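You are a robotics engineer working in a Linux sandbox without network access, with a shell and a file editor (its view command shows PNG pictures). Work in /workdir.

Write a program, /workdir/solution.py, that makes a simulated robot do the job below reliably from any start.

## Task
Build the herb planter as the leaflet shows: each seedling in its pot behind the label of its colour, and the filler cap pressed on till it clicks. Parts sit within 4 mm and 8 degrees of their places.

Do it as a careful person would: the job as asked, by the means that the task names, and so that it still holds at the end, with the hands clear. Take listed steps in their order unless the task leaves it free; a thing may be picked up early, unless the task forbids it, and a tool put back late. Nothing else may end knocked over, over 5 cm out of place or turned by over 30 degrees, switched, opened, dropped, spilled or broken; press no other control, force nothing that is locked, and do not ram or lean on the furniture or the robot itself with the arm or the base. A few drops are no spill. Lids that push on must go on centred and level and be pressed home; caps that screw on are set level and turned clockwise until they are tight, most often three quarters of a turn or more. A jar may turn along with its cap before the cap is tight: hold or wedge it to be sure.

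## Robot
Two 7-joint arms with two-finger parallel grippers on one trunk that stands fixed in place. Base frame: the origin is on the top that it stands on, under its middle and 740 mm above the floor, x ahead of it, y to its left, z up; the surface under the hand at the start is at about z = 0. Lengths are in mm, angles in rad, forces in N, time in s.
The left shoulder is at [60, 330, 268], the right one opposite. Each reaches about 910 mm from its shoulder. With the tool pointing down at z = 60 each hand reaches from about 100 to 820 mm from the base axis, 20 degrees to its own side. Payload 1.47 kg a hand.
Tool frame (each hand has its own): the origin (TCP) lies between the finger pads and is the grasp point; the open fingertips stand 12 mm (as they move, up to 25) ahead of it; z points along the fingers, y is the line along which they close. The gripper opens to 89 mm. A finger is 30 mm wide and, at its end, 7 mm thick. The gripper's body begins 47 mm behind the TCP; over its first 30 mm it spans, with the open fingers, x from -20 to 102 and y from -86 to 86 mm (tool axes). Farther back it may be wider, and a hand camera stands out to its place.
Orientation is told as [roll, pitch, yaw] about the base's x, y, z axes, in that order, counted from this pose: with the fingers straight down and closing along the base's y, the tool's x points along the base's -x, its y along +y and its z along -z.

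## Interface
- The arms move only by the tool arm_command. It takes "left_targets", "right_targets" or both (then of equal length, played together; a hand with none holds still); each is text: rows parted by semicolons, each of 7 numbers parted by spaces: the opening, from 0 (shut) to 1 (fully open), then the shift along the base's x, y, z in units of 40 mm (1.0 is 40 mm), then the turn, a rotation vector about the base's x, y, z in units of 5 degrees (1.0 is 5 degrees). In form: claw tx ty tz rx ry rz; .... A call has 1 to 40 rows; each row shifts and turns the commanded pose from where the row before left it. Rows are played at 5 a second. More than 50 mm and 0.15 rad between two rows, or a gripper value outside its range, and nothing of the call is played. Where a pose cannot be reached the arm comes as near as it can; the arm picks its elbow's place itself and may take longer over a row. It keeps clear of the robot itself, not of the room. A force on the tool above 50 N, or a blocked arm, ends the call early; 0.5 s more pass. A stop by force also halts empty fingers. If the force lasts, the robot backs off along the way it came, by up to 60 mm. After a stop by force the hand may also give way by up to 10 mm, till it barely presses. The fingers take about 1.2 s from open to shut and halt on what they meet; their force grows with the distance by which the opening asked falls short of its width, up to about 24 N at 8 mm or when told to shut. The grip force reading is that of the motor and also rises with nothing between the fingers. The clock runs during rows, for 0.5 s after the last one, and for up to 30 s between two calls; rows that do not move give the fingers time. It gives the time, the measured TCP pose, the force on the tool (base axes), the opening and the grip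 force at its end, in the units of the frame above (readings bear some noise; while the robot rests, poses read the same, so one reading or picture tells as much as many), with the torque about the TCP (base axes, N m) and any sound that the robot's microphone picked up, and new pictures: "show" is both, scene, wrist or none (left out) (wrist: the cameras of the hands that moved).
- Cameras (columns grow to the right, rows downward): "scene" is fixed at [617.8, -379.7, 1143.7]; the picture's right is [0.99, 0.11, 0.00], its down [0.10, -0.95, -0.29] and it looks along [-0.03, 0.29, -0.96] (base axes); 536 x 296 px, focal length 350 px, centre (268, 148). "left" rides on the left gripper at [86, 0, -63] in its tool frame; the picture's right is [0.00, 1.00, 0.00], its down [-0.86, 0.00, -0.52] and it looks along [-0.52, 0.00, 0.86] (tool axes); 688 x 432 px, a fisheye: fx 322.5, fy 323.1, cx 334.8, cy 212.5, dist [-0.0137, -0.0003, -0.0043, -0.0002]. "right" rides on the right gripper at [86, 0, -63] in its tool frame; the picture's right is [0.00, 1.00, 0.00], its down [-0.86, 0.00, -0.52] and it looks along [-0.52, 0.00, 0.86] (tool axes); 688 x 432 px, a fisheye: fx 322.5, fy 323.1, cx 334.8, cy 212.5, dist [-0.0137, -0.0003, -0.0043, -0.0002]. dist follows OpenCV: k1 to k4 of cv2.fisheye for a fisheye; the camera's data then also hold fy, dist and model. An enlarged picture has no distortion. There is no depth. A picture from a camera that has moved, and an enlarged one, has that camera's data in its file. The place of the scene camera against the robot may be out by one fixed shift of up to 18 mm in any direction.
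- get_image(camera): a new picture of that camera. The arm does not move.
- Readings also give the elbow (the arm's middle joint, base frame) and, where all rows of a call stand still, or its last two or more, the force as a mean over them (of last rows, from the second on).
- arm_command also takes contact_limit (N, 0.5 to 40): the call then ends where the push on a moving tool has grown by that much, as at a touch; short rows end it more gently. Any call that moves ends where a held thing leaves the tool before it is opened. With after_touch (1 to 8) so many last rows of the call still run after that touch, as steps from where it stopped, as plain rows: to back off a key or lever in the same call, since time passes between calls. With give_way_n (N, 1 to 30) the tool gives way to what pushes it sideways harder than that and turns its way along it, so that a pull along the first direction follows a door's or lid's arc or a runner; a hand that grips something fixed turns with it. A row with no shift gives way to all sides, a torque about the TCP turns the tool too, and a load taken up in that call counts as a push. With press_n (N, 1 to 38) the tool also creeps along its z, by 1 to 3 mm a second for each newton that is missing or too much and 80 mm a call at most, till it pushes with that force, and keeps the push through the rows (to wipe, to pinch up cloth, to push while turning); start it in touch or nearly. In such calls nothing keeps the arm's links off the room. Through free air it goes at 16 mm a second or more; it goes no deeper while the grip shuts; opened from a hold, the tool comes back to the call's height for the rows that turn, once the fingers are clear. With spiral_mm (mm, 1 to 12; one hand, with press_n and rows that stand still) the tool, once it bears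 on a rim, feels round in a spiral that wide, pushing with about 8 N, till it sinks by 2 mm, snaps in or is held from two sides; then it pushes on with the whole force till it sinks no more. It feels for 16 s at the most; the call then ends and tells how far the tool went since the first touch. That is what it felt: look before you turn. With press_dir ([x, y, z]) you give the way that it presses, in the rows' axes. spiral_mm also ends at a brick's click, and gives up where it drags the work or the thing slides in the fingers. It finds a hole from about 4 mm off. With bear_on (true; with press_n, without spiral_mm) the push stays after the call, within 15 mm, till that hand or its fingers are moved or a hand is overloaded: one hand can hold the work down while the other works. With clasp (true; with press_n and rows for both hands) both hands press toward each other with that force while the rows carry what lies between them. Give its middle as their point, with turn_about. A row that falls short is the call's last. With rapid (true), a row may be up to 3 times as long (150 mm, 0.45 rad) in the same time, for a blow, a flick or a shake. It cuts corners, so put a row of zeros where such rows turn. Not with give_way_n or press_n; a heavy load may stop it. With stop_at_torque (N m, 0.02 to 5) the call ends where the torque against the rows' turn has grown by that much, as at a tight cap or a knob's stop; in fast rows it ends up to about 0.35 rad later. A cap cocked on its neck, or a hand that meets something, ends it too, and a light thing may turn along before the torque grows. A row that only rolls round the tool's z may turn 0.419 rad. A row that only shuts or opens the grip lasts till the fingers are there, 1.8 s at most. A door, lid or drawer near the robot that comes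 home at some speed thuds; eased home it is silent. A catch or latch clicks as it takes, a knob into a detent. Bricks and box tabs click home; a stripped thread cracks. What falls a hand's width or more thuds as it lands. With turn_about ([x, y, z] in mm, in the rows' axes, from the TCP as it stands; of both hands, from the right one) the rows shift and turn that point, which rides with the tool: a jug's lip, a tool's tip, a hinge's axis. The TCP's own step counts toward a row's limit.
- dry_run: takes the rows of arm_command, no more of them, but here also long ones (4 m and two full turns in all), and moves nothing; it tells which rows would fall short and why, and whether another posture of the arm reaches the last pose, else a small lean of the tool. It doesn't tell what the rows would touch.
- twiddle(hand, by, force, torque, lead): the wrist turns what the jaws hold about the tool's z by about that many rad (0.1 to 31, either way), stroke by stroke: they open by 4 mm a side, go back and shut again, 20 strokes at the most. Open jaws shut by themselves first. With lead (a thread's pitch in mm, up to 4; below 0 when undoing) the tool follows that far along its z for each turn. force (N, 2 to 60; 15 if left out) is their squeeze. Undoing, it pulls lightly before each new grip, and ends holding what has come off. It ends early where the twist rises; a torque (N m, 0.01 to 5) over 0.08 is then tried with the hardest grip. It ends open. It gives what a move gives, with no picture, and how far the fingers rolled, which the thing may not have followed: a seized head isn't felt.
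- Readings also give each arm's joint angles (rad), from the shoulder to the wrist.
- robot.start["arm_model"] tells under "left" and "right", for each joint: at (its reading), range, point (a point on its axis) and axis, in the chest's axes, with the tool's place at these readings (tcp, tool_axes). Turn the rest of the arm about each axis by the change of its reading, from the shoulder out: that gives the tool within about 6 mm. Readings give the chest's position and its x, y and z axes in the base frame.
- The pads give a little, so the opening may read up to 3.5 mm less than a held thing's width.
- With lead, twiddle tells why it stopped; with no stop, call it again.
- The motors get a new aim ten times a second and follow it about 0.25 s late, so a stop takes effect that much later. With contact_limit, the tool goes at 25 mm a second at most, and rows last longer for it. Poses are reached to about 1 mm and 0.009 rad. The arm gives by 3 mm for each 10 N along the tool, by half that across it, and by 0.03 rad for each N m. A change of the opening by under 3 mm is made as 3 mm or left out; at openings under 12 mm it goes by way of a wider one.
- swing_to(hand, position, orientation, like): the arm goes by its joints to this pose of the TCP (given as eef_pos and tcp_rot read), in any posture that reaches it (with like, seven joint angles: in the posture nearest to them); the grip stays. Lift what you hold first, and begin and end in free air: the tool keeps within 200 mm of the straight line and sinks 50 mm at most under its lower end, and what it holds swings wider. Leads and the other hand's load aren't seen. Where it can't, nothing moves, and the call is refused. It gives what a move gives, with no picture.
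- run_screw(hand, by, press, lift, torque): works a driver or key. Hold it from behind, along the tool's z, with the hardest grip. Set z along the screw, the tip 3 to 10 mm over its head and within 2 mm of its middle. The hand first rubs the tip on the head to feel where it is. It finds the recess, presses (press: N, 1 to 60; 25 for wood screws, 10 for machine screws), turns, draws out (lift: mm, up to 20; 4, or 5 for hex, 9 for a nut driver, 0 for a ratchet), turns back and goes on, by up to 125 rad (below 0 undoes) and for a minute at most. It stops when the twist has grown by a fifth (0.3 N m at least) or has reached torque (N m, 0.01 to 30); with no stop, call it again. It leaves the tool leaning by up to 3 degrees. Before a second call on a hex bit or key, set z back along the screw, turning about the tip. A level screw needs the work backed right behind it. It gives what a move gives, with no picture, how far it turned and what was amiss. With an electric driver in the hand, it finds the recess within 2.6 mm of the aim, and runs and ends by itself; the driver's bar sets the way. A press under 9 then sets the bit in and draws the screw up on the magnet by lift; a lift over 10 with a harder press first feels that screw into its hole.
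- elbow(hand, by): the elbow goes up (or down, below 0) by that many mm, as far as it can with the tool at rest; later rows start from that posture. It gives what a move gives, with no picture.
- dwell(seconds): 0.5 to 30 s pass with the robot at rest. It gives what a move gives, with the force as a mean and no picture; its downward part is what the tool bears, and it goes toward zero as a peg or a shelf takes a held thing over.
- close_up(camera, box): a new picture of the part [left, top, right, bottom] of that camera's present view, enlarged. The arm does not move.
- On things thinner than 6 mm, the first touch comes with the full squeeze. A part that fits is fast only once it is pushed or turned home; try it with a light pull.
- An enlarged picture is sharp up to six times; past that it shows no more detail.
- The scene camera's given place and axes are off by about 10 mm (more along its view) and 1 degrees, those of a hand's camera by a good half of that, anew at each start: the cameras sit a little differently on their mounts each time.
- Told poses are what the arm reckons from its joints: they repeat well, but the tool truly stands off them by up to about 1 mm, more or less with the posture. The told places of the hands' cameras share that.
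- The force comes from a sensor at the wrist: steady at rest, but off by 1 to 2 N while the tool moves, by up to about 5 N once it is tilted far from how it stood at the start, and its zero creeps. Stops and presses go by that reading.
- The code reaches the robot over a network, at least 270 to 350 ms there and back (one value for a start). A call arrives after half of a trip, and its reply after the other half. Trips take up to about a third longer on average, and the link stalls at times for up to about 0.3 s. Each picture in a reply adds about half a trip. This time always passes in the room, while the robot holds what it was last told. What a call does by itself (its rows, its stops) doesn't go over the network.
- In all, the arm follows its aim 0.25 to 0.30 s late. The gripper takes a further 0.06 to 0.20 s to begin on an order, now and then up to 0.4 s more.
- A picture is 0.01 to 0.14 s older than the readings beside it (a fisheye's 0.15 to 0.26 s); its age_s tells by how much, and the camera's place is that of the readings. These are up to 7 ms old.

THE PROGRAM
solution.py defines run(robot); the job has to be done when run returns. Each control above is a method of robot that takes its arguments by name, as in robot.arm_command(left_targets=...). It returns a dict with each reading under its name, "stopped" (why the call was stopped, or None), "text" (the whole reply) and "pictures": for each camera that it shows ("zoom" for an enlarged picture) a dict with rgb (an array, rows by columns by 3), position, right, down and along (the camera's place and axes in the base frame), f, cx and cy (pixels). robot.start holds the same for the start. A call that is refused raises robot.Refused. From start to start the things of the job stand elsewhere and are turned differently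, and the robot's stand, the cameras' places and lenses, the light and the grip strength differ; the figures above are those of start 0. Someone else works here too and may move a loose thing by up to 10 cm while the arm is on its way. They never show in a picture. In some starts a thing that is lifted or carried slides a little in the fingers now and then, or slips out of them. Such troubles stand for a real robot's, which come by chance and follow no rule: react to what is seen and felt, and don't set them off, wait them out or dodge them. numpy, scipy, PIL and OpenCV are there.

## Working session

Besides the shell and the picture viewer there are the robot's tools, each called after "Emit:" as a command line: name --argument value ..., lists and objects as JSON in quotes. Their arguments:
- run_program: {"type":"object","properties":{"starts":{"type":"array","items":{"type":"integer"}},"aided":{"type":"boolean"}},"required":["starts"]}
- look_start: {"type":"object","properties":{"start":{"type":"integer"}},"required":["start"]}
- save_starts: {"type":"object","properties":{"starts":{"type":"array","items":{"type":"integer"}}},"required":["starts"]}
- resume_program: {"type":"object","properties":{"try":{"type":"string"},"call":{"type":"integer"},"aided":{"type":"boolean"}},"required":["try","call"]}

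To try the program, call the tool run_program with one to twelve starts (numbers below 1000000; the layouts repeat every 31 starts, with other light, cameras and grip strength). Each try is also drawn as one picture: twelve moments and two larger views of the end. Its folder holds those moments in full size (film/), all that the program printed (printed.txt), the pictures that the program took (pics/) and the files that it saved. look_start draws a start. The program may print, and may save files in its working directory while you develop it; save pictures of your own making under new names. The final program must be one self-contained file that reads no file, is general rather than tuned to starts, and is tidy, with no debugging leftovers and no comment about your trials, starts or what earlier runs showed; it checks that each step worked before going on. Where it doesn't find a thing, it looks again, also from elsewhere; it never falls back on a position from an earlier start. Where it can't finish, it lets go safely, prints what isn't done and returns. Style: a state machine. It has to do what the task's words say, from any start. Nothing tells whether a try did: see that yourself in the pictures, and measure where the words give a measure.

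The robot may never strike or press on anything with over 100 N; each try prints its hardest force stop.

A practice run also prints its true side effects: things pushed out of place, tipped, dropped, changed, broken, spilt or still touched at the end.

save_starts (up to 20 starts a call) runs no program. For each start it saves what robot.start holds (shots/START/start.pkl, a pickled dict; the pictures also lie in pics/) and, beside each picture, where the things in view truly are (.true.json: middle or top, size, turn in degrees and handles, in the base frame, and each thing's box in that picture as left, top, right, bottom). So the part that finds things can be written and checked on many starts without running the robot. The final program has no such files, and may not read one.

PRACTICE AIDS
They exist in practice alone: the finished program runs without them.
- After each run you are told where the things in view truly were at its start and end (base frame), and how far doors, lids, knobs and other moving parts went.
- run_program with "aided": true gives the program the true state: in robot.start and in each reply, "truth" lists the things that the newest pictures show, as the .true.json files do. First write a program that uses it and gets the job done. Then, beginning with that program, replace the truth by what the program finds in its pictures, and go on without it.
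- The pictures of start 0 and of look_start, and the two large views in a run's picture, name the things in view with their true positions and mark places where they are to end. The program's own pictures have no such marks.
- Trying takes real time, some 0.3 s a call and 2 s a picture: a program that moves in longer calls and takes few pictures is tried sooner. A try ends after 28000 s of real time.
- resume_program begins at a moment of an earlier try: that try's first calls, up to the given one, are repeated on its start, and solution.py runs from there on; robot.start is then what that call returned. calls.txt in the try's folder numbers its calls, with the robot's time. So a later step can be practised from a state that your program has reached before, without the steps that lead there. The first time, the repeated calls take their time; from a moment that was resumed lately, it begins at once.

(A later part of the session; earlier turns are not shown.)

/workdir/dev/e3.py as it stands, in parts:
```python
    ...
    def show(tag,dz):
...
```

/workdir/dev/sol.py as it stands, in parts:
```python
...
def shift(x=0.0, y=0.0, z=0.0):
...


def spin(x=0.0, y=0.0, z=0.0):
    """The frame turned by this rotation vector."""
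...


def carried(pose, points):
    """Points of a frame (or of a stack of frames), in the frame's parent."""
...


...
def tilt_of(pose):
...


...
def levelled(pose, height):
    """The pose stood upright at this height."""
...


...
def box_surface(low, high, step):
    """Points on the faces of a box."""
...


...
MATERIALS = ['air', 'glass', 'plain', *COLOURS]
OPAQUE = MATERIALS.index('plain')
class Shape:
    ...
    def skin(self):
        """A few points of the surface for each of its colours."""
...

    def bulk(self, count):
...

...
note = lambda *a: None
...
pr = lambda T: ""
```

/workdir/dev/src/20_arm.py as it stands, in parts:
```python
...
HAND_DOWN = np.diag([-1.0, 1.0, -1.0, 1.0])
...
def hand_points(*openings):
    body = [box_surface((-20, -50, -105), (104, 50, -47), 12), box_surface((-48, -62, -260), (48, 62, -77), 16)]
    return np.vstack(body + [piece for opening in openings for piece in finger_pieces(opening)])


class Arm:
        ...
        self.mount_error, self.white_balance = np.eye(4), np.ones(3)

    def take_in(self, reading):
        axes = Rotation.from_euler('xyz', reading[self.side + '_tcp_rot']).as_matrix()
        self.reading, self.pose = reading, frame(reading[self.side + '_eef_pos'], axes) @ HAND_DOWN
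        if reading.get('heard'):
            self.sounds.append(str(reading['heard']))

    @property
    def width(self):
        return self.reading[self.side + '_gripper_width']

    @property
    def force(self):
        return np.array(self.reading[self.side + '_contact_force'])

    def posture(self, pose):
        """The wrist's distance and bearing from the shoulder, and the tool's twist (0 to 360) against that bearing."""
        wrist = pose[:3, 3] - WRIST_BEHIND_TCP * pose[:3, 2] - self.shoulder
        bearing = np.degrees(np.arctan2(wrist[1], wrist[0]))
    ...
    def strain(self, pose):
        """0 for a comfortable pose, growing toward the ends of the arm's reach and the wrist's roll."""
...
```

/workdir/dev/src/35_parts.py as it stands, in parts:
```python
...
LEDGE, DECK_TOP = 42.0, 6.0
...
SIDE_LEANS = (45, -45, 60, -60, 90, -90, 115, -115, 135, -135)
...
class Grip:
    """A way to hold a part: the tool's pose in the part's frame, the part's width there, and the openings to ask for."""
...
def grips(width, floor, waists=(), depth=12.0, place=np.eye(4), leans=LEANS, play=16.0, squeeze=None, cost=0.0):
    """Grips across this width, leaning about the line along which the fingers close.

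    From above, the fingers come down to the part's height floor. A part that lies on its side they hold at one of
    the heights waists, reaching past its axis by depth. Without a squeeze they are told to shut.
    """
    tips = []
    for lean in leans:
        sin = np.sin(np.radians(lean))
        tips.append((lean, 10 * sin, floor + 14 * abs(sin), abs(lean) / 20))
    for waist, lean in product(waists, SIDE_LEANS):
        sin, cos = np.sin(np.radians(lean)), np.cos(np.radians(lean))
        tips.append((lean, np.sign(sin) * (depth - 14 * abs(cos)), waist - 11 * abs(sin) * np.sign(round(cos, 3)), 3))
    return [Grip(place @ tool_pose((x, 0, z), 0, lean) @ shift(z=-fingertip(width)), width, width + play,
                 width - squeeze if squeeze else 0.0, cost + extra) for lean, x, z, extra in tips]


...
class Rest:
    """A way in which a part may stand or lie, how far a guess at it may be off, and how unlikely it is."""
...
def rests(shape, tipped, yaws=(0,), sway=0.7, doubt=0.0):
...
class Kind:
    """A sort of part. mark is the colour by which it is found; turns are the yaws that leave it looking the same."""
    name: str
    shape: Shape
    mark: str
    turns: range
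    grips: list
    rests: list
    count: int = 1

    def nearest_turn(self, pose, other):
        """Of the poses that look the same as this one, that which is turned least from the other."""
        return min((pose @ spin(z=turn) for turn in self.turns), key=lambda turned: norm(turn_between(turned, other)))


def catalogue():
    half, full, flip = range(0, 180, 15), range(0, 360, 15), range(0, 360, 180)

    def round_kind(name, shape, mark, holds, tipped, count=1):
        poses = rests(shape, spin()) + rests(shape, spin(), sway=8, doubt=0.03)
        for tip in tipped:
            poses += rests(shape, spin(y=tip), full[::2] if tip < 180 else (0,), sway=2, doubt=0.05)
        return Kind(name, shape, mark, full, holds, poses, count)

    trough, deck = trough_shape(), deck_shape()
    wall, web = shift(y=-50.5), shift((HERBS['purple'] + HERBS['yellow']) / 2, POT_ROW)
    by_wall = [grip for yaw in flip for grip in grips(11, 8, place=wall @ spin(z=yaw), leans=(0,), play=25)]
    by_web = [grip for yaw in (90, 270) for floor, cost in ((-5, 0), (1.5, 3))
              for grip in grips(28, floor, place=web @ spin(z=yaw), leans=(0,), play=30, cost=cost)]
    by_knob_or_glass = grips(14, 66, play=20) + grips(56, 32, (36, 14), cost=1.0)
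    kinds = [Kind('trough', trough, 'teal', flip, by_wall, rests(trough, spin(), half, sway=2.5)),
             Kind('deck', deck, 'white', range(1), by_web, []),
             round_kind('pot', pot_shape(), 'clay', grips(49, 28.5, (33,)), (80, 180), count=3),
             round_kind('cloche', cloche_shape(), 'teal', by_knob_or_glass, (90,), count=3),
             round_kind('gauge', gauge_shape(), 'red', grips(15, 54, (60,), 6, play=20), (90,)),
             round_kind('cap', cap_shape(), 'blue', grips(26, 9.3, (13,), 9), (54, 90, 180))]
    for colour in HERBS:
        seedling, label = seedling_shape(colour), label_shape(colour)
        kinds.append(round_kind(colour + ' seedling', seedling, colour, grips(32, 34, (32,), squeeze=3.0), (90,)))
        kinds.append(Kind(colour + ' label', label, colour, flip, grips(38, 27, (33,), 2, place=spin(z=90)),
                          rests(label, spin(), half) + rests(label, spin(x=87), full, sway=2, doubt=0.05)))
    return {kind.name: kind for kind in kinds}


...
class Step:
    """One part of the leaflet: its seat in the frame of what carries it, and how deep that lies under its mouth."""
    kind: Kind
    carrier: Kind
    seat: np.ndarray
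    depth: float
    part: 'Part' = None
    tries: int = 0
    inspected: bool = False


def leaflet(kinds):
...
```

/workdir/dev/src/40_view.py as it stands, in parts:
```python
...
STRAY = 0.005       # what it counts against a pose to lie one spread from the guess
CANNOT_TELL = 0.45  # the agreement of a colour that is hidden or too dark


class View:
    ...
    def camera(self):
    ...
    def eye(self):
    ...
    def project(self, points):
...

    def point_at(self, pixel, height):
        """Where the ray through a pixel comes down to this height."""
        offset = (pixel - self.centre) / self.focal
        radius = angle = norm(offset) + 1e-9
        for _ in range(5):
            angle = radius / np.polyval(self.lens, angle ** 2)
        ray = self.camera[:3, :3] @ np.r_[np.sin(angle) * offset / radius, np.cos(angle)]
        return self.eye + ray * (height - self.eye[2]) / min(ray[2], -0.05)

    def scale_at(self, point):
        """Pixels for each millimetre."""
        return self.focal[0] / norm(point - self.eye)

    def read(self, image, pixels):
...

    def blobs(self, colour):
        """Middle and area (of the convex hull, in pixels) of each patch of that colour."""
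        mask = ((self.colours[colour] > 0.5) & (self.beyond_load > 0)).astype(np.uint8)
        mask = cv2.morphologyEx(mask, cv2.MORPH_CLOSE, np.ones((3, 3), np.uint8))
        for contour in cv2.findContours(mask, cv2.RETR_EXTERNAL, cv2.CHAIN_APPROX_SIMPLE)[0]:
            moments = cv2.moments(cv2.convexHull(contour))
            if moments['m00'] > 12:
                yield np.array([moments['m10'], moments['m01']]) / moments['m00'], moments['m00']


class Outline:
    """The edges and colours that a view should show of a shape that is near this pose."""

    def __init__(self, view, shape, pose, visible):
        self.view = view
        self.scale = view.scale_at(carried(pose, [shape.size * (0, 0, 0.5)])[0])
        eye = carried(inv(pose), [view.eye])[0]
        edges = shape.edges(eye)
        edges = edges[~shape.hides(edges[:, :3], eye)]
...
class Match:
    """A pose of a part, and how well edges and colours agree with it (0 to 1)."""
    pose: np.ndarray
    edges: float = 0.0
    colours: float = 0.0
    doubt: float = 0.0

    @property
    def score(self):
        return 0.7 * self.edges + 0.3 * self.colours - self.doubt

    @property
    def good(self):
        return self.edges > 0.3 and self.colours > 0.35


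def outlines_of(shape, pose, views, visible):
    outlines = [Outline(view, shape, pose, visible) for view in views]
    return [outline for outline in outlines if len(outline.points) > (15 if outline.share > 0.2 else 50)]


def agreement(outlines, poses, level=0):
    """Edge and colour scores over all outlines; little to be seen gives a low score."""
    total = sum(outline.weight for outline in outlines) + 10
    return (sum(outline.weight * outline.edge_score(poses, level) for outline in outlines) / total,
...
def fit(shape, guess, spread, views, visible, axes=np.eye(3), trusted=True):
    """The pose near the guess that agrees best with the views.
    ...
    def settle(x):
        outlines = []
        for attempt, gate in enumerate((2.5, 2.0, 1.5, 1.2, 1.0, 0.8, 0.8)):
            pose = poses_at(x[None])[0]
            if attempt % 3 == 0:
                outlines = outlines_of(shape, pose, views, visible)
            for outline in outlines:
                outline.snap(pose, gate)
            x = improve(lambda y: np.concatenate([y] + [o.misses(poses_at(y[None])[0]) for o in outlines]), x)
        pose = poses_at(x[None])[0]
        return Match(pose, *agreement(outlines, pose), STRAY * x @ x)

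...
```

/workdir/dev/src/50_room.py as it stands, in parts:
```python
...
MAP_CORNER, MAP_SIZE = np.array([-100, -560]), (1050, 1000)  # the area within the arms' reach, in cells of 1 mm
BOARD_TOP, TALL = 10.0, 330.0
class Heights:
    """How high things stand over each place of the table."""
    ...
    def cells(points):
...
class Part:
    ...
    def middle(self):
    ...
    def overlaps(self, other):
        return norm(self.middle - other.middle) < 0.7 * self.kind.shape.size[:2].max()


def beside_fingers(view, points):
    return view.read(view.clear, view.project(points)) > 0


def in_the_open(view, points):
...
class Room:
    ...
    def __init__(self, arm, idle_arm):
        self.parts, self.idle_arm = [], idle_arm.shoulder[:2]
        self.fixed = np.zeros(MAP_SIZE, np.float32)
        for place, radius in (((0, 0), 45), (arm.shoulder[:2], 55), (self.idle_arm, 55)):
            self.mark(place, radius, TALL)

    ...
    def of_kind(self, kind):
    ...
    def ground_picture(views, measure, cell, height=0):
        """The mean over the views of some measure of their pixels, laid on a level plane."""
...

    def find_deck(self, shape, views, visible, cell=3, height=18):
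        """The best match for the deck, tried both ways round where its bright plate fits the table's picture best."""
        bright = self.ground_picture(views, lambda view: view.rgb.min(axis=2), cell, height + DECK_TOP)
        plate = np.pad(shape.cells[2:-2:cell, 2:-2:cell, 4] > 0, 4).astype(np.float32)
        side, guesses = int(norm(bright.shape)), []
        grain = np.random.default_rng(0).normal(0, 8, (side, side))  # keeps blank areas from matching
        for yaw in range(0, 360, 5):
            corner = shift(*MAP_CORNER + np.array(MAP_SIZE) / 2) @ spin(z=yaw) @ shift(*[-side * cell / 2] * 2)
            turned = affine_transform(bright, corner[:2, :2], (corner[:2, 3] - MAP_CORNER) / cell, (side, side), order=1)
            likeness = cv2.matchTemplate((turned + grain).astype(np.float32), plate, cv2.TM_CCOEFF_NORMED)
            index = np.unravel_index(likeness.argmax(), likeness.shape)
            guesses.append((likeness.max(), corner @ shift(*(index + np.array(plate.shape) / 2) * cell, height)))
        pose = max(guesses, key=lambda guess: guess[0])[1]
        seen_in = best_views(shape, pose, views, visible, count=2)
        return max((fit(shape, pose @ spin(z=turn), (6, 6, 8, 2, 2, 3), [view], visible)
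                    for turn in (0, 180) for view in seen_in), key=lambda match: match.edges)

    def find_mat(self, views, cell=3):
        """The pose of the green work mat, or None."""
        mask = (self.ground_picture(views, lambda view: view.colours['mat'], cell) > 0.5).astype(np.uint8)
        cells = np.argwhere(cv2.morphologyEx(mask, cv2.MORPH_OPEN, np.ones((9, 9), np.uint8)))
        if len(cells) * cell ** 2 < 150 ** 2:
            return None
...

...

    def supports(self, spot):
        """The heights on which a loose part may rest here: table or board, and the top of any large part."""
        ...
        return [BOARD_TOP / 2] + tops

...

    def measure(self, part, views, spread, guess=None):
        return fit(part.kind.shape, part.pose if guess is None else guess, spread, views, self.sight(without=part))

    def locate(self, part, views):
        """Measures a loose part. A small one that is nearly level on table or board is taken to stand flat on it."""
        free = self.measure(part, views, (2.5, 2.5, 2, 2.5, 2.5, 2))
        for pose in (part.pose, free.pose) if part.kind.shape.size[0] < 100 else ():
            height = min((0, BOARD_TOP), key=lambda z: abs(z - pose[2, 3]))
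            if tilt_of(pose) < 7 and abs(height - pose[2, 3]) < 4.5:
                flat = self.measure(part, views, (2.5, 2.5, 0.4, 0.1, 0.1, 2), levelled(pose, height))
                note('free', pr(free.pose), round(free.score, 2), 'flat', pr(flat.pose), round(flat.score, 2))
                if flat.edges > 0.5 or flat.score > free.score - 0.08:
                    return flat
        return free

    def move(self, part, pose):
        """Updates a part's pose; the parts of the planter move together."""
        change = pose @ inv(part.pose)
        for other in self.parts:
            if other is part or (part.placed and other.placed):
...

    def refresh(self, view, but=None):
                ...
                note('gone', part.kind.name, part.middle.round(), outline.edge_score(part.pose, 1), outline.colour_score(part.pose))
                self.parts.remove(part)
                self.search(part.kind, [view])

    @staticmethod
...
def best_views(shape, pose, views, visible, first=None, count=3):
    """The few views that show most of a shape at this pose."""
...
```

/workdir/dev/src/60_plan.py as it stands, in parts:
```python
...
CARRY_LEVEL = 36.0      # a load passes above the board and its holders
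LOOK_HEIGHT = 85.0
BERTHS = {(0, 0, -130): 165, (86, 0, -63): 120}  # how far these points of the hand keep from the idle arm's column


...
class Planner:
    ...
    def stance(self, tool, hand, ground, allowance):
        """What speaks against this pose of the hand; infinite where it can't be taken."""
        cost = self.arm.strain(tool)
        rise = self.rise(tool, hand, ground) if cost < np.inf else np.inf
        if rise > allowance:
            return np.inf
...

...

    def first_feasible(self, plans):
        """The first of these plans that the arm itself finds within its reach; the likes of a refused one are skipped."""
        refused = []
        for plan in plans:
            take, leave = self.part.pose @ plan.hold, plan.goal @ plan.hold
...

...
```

```bash
cd /workdir/dev && cp -r src src_v2 && cat > ed.py <<'E'
def sub(f,a,b):
    s=open('/workdir/dev/src/'+f).read(); assert s.count(a)==1,(f,s.count(a),a); open('/workdir/dev/src/'+f,'w').write(s.replace(a,b))
def between(f,a,b,new):
    """replace from the start of a up to (not including) b"""
    s=open('/workdir/dev/src/'+f).read(); assert s.count(a)==1,(f,s.count(a),a); i=s.index(a); j=s.index(b,i+1) if b else len(s)
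    open('/workdir/dev/src/'+f,'w').write(s[:i]+new+s[j:])
E
python - <<'E'
from ed import *
# ---- arm
sub('20_arm.py','''    body = [box_surface((-20, -50, -105), (104, 50, -47), 12), box_surface((-48, -62, -260), (48, 62, -77), 16)]
''','''    body = [box_surface((-20, -50, -105), (104, 50, -47), 12), box_surface((-48, -62, -200), (48, 62, -77), 16),
            box_surface((-62, -62, -330), (62, 62, -200), 22)]
''')
sub('20_arm.py','''    @property
    def force(self):
        return np.array(self.reading[self.side + '_contact_force'])
''','''    @property
    def squeeze(self):
        return self.reading[self.side + '_grip_force']
''')
# ---- parts
between('35_parts.py','    tips = []\n','    return [Grip(place','''    tips = []
    for lean in leans:
        sin = np.sin(np.radians(lean))
        tips.append((lean, 10 * sin, floor + 14 * abs(sin), 0))
    for waist, lean in product(waists, SIDE_LEANS):
        sin, cos = np.sin(np.radians(lean)), np.cos(np.radians(lean))
        tips.append((lean, np.sign(sin) * (depth - 14 * abs(cos)), waist - 11 * abs(sin) * np.sign(round(cos, 3)), 1))
''')
sub('35_parts.py','''    rests: list
    count: int = 1
''','''    rests: list
    count: int = 1
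    stands: bool = True  # whether it stays upright on a bare top

    @cached_property
    def slants(self):
        """All the ways in which it may lean on something."""
        rolls = range(0, 180, 30) if len(self.turns) == 2 else (0,)
        return [Rest(spin(z=yaw) @ spin(y=tilt) @ spin(z=roll), (4, 4, 4, 7, 7, 7), 0.06) for tilt in range(0, 181, 20)
                for yaw in np.linspace(0, 360, 1 + int(18 * np.sin(np.radians(tilt))), endpoint=False) for roll in rolls]
''')
sub('35_parts.py',"    def round_kind(name, shape, mark, holds, tipped, count=1):","    def round_kind(name, shape, mark, holds, tipped, **others):")
sub('35_parts.py',"        return Kind(name, shape, mark, full, holds, poses, count)","        return Kind(name, shape, mark, full, holds, poses, **others)")
sub('35_parts.py',"grips(15, 54, (60,), 6, play=20), (90,)),","grips(15, 54, (60,), 6, play=20), (90,), stands=False),")
sub('35_parts.py','''        kinds.append(Kind(colour + ' label', label, colour, flip, grips(38, 27, (33,), 2, place=spin(z=90)),
                          rests(label, spin(), half) + rests(label, spin(x=87), full, sway=2, doubt=0.05)))
''','''        poses = rests(label, spin(), half) + rests(label, spin(x=87), full, sway=2, doubt=0.05)
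        kinds.append(Kind(colour + ' label', label, colour, flip, grips(38, 27, (33,), 2, place=spin(z=90)), poses,
                          stands=False))
''')
sub('35_parts.py','''    inspected: bool = False
''','''    inspected: bool = False
    failed: tuple = ()  # poses of the hand in which a grip came to nothing
''')
# ---- view
between('40_view.py','    def point_at(self, pixel, height):','    def scale_at','''    def point_at(self, pixel, height):
        """Where the ray through a pixel comes down to this height (or these heights)."""
        offset = (pixel - self.centre) / self.focal
        radius = angle = norm(offset) + 1e-9
        for _ in range(5):
            angle = radius / np.polyval(self.lens, angle ** 2)
        ray = self.camera[:3, :3] @ np.r_[np.sin(angle) * offset / radius, np.cos(angle)]
        return self.eye + np.multiply.outer(height - self.eye[2], ray) / min(ray[2], -0.05)

''')
between('40_view.py','''
    def blobs(self, colour):''','class Outline:','''

def blobs(mask):
    """Middle and area (of the convex hull, in pixels) of each patch in a mask."""
    mask = cv2.morphologyEx(mask, cv2.MORPH_CLOSE, np.ones((3, 3), np.uint8))
    for contour in cv2.findContours(mask, cv2.RETR_EXTERNAL, cv2.CHAIN_APPROX_SIMPLE)[0]:
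        moments = cv2.moments(cv2.convexHull(contour))
        if moments['m00'] > 12:
            yield np.array([moments['m10'], moments['m01']]) / moments['m00'], moments['m00']


''')
between('40_view.py','''    doubt: float = 0.0

    @property
    def score''','def outlines_of','''    doubt: float = 0.0
    views: int = 0

    @property
    def score(self):
        return 0.7 * self.edges + 0.3 * self.colours - self.doubt

    @property
    def good(self):
        """Whether it may be taken for the part, if that is known to be near."""
        return (self.edges > 0.3 and self.colours > 0.35) or (self.edges > 0.48 and self.colours > 0.12)

    @property
    def telling(self):
        """Whether it may be taken for a part that could be anywhere."""
        return self.edges > 0.3 and self.colours > 0.35 and (self.score > SURE or self.views > 1)


''')
sub('40_view.py',"CANNOT_TELL = 0.45  # the agreement of a colour that is hidden or too dark\n","CANNOT_TELL = 0.45  # the agreement of a colour that is hidden or too dark\nSURE = 0.52         # the score that leaves no doubt of a match\n")
sub('40_view.py',"        return Match(pose, *agreement(outlines, pose), STRAY * x @ x)","        return Match(pose, *agreement(outlines, pose), STRAY * x @ x, len(outlines))")
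# ---- room
sub('50_room.py','''        self.parts, self.idle_arm = [], idle_arm.shoulder[:2]
''','''        self.parts, self.idle_arm = [], idle_arm.shoulder[:2]
        self.lost = []      # parts that aren't where they were last seen
        self.phantoms = []  # sightings that turned out to be nothing
''')
between('50_room.py','    def find_deck(self','    def find_mat','''    def find_deck(self, shape, views, height, tilts, cell=3):
        """The best match for the deck, tried both ways round where its bright plate fits the table's picture best."""
        bright = self.ground_picture(views, lambda view: view.rgb.min(axis=2), cell, height + DECK_TOP)
        plate = np.pad(shape.cells[2:-2:cell, 2:-2:cell, 4] > 0, 4).astype(np.float32)
        side, guesses, visible = int(norm(bright.shape)), [], self.sight()
        grain = np.random.default_rng(0).normal(0, 8, (side, side))  # keeps blank areas from matching
        for yaw in range(0, 360, 5):
            corner = shift(*MAP_CORNER + np.array(MAP_SIZE) / 2) @ spin(z=yaw) @ shift(*[-side * cell / 2] * 2)
            turned = affine_transform(bright, corner[:2, :2], (corner[:2, 3] - MAP_CORNER) / cell, (side, side), order=1)
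            likeness = cv2.matchTemplate((turned + grain).astype(np.float32), plate, cv2.TM_CCOEFF_NORMED)
            index = np.unravel_index(likeness.argmax(), likeness.shape)
            guesses.append((likeness.max(), corner @ shift(*(index + np.array(plate.shape) / 2) * cell, height)))
        pose = max(guesses, key=lambda guess: guess[0])[1]
        seen_in = best_views(shape, pose, views, visible, count=2)
        return max((fit(shape, pose @ spin(z=turn) @ spin(x=tilt), (6, 6, 8, 4, 3, 3), [view], visible)
                    for turn, tilt, view in product((0, 180), tilts, seen_in)), key=lambda match: match.edges)

''')
between('50_room.py','    def supports(self, spot):','    def measure(self, part','''    def over_deck(self, spot):
        """The deck, if this spot is on it or close beside it."""
        for part in self.parts:
            if part.kind.name == 'deck' and (abs(carried(inv(part.pose), [spot])[0, :2]) < (190, 110)).all():
                return part
        return None

    def strange(self, view, colour):
        """A mask of the pixels that show this colour where no part of the map should."""
        rows, columns = np.array(view.rgb.shape[:2]) // 3 + 1
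        nearest = np.full((rows, columns), 9999)  # twice the distance of what is seen there, odd if of another colour
        for part in self.parts if any(colour in part.kind.shape.skin for part in self.parts) else ():
            surface = part.kind.shape.surface[:int(200 * part.kind.shape.size[0])]
            surface = surface[surface[:, 3] >= OPAQUE]
            points = carried(part.pose, surface[:, :3])
            column, row = np.clip(view.project(points) / 3, 0, (columns - 1, rows - 1)).astype(int).T
            depth = norm(points - view.eye, axis=1).astype(int)
            np.minimum.at(nearest, (row, column), 2 * depth + (surface[:, 3] != MATERIALS.index(colour)))
        known = np.kron(nearest % 2 == 0, np.ones((3, 3), np.uint8))[:view.rgb.shape[0], :view.rgb.shape[1]]
        return (view.colours[colour] > 0.5) * view.beyond_load * (1 - cv2.dilate(known, np.ones((5, 5), np.uint8)))

    def resting(self, kind, view, pixel):
        """Guesses for a part that shows its colour at this pixel, and rests on table, board or deck as such parts do."""
        deck, mark = self.over_deck(view.point_at(pixel, 40)), kind.shape.skin[kind.mark]
        supports = [BOARD_TOP / 2] + ([deck.pose[2, 3] + DECK_TOP] if deck else [])
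        for support, rest in product(supports, kind.rests):
            anchor = carried(rest.pose, mark).mean(axis=0)
            yield replace(rest, pose=shift(*view.point_at(pixel, support + anchor[2]) - anchor) @ rest.pose)

    @staticmethod
    def leaning(kind, view, pixel, masks):
        """Guesses at any slant for a part that shows its colour at this pixel, where other views show it too."""
        ray, mark = view.point_at(pixel, np.arange(2, 150, 2)), kind.shape.skin[kind.mark]
        votes = sum((other.read(mask, other.project(ray)) for other, mask in masks.items() if other is not view), 0 * ray[:, 0])
        votes = gaussian_filter1d(votes, np.ptp(mark, axis=0).max() / 6, mode='constant')
        for rest in kind.slants if votes.max() > 0.25 else ():
            pose = shift(*ray[votes.argmax()] - carried(rest.pose, mark).mean(axis=0)) @ rest.pose
            if carried(pose, kind.shape.bulk(200))[:, 2].min() > -8:
                yield replace(rest, pose=pose)

    @staticmethod
    def identify(kind, guesses, area, sifting, views, visible):
        """The best match from these guesses. They are sifted in a few views; the first shows a patch of that area."""
        view, mark, sifted = sifting[0], kind.shape.skin[kind.mark], []
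        for guess in guesses:
            if 0.2 < area / (cv2.contourArea(view.hull(carried(guess.pose, mark))) + 1) < 2.0:
                edges, colours = agreement(outlines_of(kind.shape, guess.pose, sifting, in_the_open), guess.pose, 1)
                sifted.append((edges + colours / 2 - 3 * guess.doubt, guess))
        best = Match(np.eye(4))
        for rank, (promise, guess) in enumerate(sorted(sifted, key=lambda entry: -entry[0])[:2 + 2 * len(sifting)]):
            if promise < 0.08 or (rank >= len(sifting) and best.score < 0.2):
                break
            seen_in = best_views(kind.shape, guess.pose, views, visible, view)
            match = fit(kind.shape, guess.pose, guess.spread, seen_in, visible, trusted=False)
            best = max(best, replace(match, doubt=guess.doubt), key=lambda m: m.score)
        return best

    def sightings(self, kind, views, wanted, at_any_slant=False):
        """The parts of this kind that show as patches of their colour in these views, and that the map lacks."""
        visible, found = self.sight(), []
        masks = {view: self.strange(view, kind.mark) for view in views}
        for view, (pixel, area) in [(view, blob) for view in views for blob in blobs(masks[view])]:
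            sure, spot = [part for part in found if part.score > SURE], view.point_at(pixel, 30)
            within = (spot[:2] > MAP_CORNER + 90).all() and (spot[:2] < MAP_CORNER + MAP_SIZE - 50).all()
            if len(sure) >= wanted or not within or any(part.covers(view, pixel) for part in sure):
                continue
            match = self.identify(kind, self.resting(kind, view, pixel), area, [view], views, visible)
            if at_any_slant and match.score < SURE + 0.1:
                sifting = [view] + [other for other in views if other is not view][:2]
                slanted = self.identify(kind, self.leaning(kind, view, pixel, masks), area, sifting, views, visible)
                match = max(match, slanted, key=lambda m: m.score)
            part = Part(kind, match.pose, match.score)
            rivals = [other for other in found if other.overlaps(part)]
            if match.telling and self.has_room_for(part) and all(other.score < part.score for other in rivals):
                found = [other for other in found if other not in rivals] + [part]
        note('search', kind.name, wanted, len(views), [(p.middle.round(), round(tilt_of(p.pose)), round(p.score, 2)) for p in found])
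        return sorted(found, key=lambda part: -part.score)[:wanted]

    def missing(self, kind):
        return kind.count - len(self.of_kind(kind))

    def search(self, kind, views, at_any_slant=False):
        """Adds to the map the parts of this kind that it lacks and that these views show."""
        if self.missing(kind) and kind.name == 'deck':
            ways = [(18, (0,))] + [(height, range(-24, 25, 12)) for height in (25, 45)] * at_any_slant
            match = max((self.find_deck(kind.shape, views, *way) for way in ways), key=lambda m: m.edges)
            note('deck', pr(match.pose), round(match.edges, 2))
            self.parts += [Part(kind, match.pose)] * int(match.edges > 0.5)
        elif self.missing(kind):
            self.parts += self.sightings(kind, views, self.missing(kind), at_any_slant)

    def strike_off(self, part):
        """Takes a part off the map, to be looked for anew. If it was never seen plainly, it may have been nothing."""
        self.parts.remove(part)
        (self.lost if part.score > SURE else self.phantoms).append(part)

    def has_room_for(self, part):
        others = self.parts + self.phantoms * (part.score < SURE)
        taken = any(other.kind is part.kind and other.overlaps(part) for other in others)
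        return not taken and self.fixed[Heights.cells(part.middle)] < TALL

''')
between('50_room.py','    def locate(self, part, views):','    def move(self','''    def locate(self, part, views):
        """Measures a loose part. A small one that is nearly level on table or board is taken to stand flat on it."""
        free, flats = self.measure(part, views, (2.5, 2.5, 2, 2.5, 2.5, 2)), []
        pose = part.pose if tilt_of(part.pose) < 7 else free.pose
        sight = Part(part.kind, pose).middle - views[-1].eye
        for height in (0, BOARD_TOP) if part.kind.shape.size[0] < 100 and tilt_of(pose) < 7 else ():
            step = height - pose[2, 3]
            if abs(step) < 14:
                guess = levelled(shift(*sight * step / sight[2]) @ pose, height)
                flats.append(self.measure(part, views, (2.5, 2.5, 0.4, 0.1, 0.1, 2), guess))
                flats[-1].doubt += 0.008 * max(0, abs(step) - 2)
        flat = max(flats, key=lambda match: match.score, default=free)
        note('free', pr(free.pose), round(free.score, 2), 'flat', [(round(m.pose[2, 3]), round(m.score, 2)) for m in flats])
        return flat if flat.score > free.score - (0.14 if flat.edges > 0.5 else 0.08) else free

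''')
sub('50_room.py','''                self.parts.remove(part)
                self.search(part.kind, [view])
''','''                self.strike_off(part)
                self.search(part.kind, [view])
''')
sub('50_room.py','''        return norm(self.middle - other.middle) < 0.7 * self.kind.shape.size[:2].max()
''','''        return norm(self.middle - other.middle) < 0.7 * self.kind.shape.size[:2].max()

    def covers(self, view, pixel):
        """Whether the part shows its colour at this pixel."""
        hull = view.hull(carried(self.pose, self.kind.shape.skin[self.kind.mark]))
        return cv2.pointPolygonTest(hull, pixel.tolist(), True) > -3
''')
# ---- plan
sub('60_plan.py','''        cost = self.arm.strain(tool)
        rise = self.rise(tool, hand, ground) if cost < np.inf else np.inf
''','''        lean = tilt_of(tool @ HAND_DOWN)
        cost = self.arm.strain(tool) + lean / 40 + max(0, lean - 47) / 4 if lean < MOST_LEAN else np.inf
        rise = self.rise(tool, hand, ground) if cost < np.inf else np.inf
''')
sub('60_plan.py',"LOOK_HEIGHT = 85.0\n","LOOK_HEIGHT = 85.0\nMOST_LEAN = 62.0\n")
between('60_plan.py','    def first_feasible(self, plans):','        for plan in plans:','''    def first_feasible(self, plans, failed):
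        """The first of these plans that the arm finds within its reach; the likes of failed grips are skipped."""
        refused = list(failed)
''')
E
grep -n "force\b" src/70_job.py | cut -c1-140
```

```text
76:        note('descend', round(depth, 1), 'left', round(self.arm.pose[2, 3] - end[2, 3], 1), 'F', self.arm.force, (stopped or '')[:70], se
153:        note('in hand', 'still E%.2f C%.2f' % (still.edges, still.colours), 'best E%.2f C%.2f' % (best.edges, best.colours), pr(inv(self
331:        note('shut', self.arm.width, self.arm.reading[self.arm.side + '_grip_force'], 'F', self.arm.force, 'off', self.arm.pose[:3, 3] -
474:        for force in PRESS_FORCES:
476:                self.arm.push_down(force)
477:                note('press', force, self.arm.pose[:3, 3] - touch[:3, 3], self.arm.force, self.arm.sounds)
```

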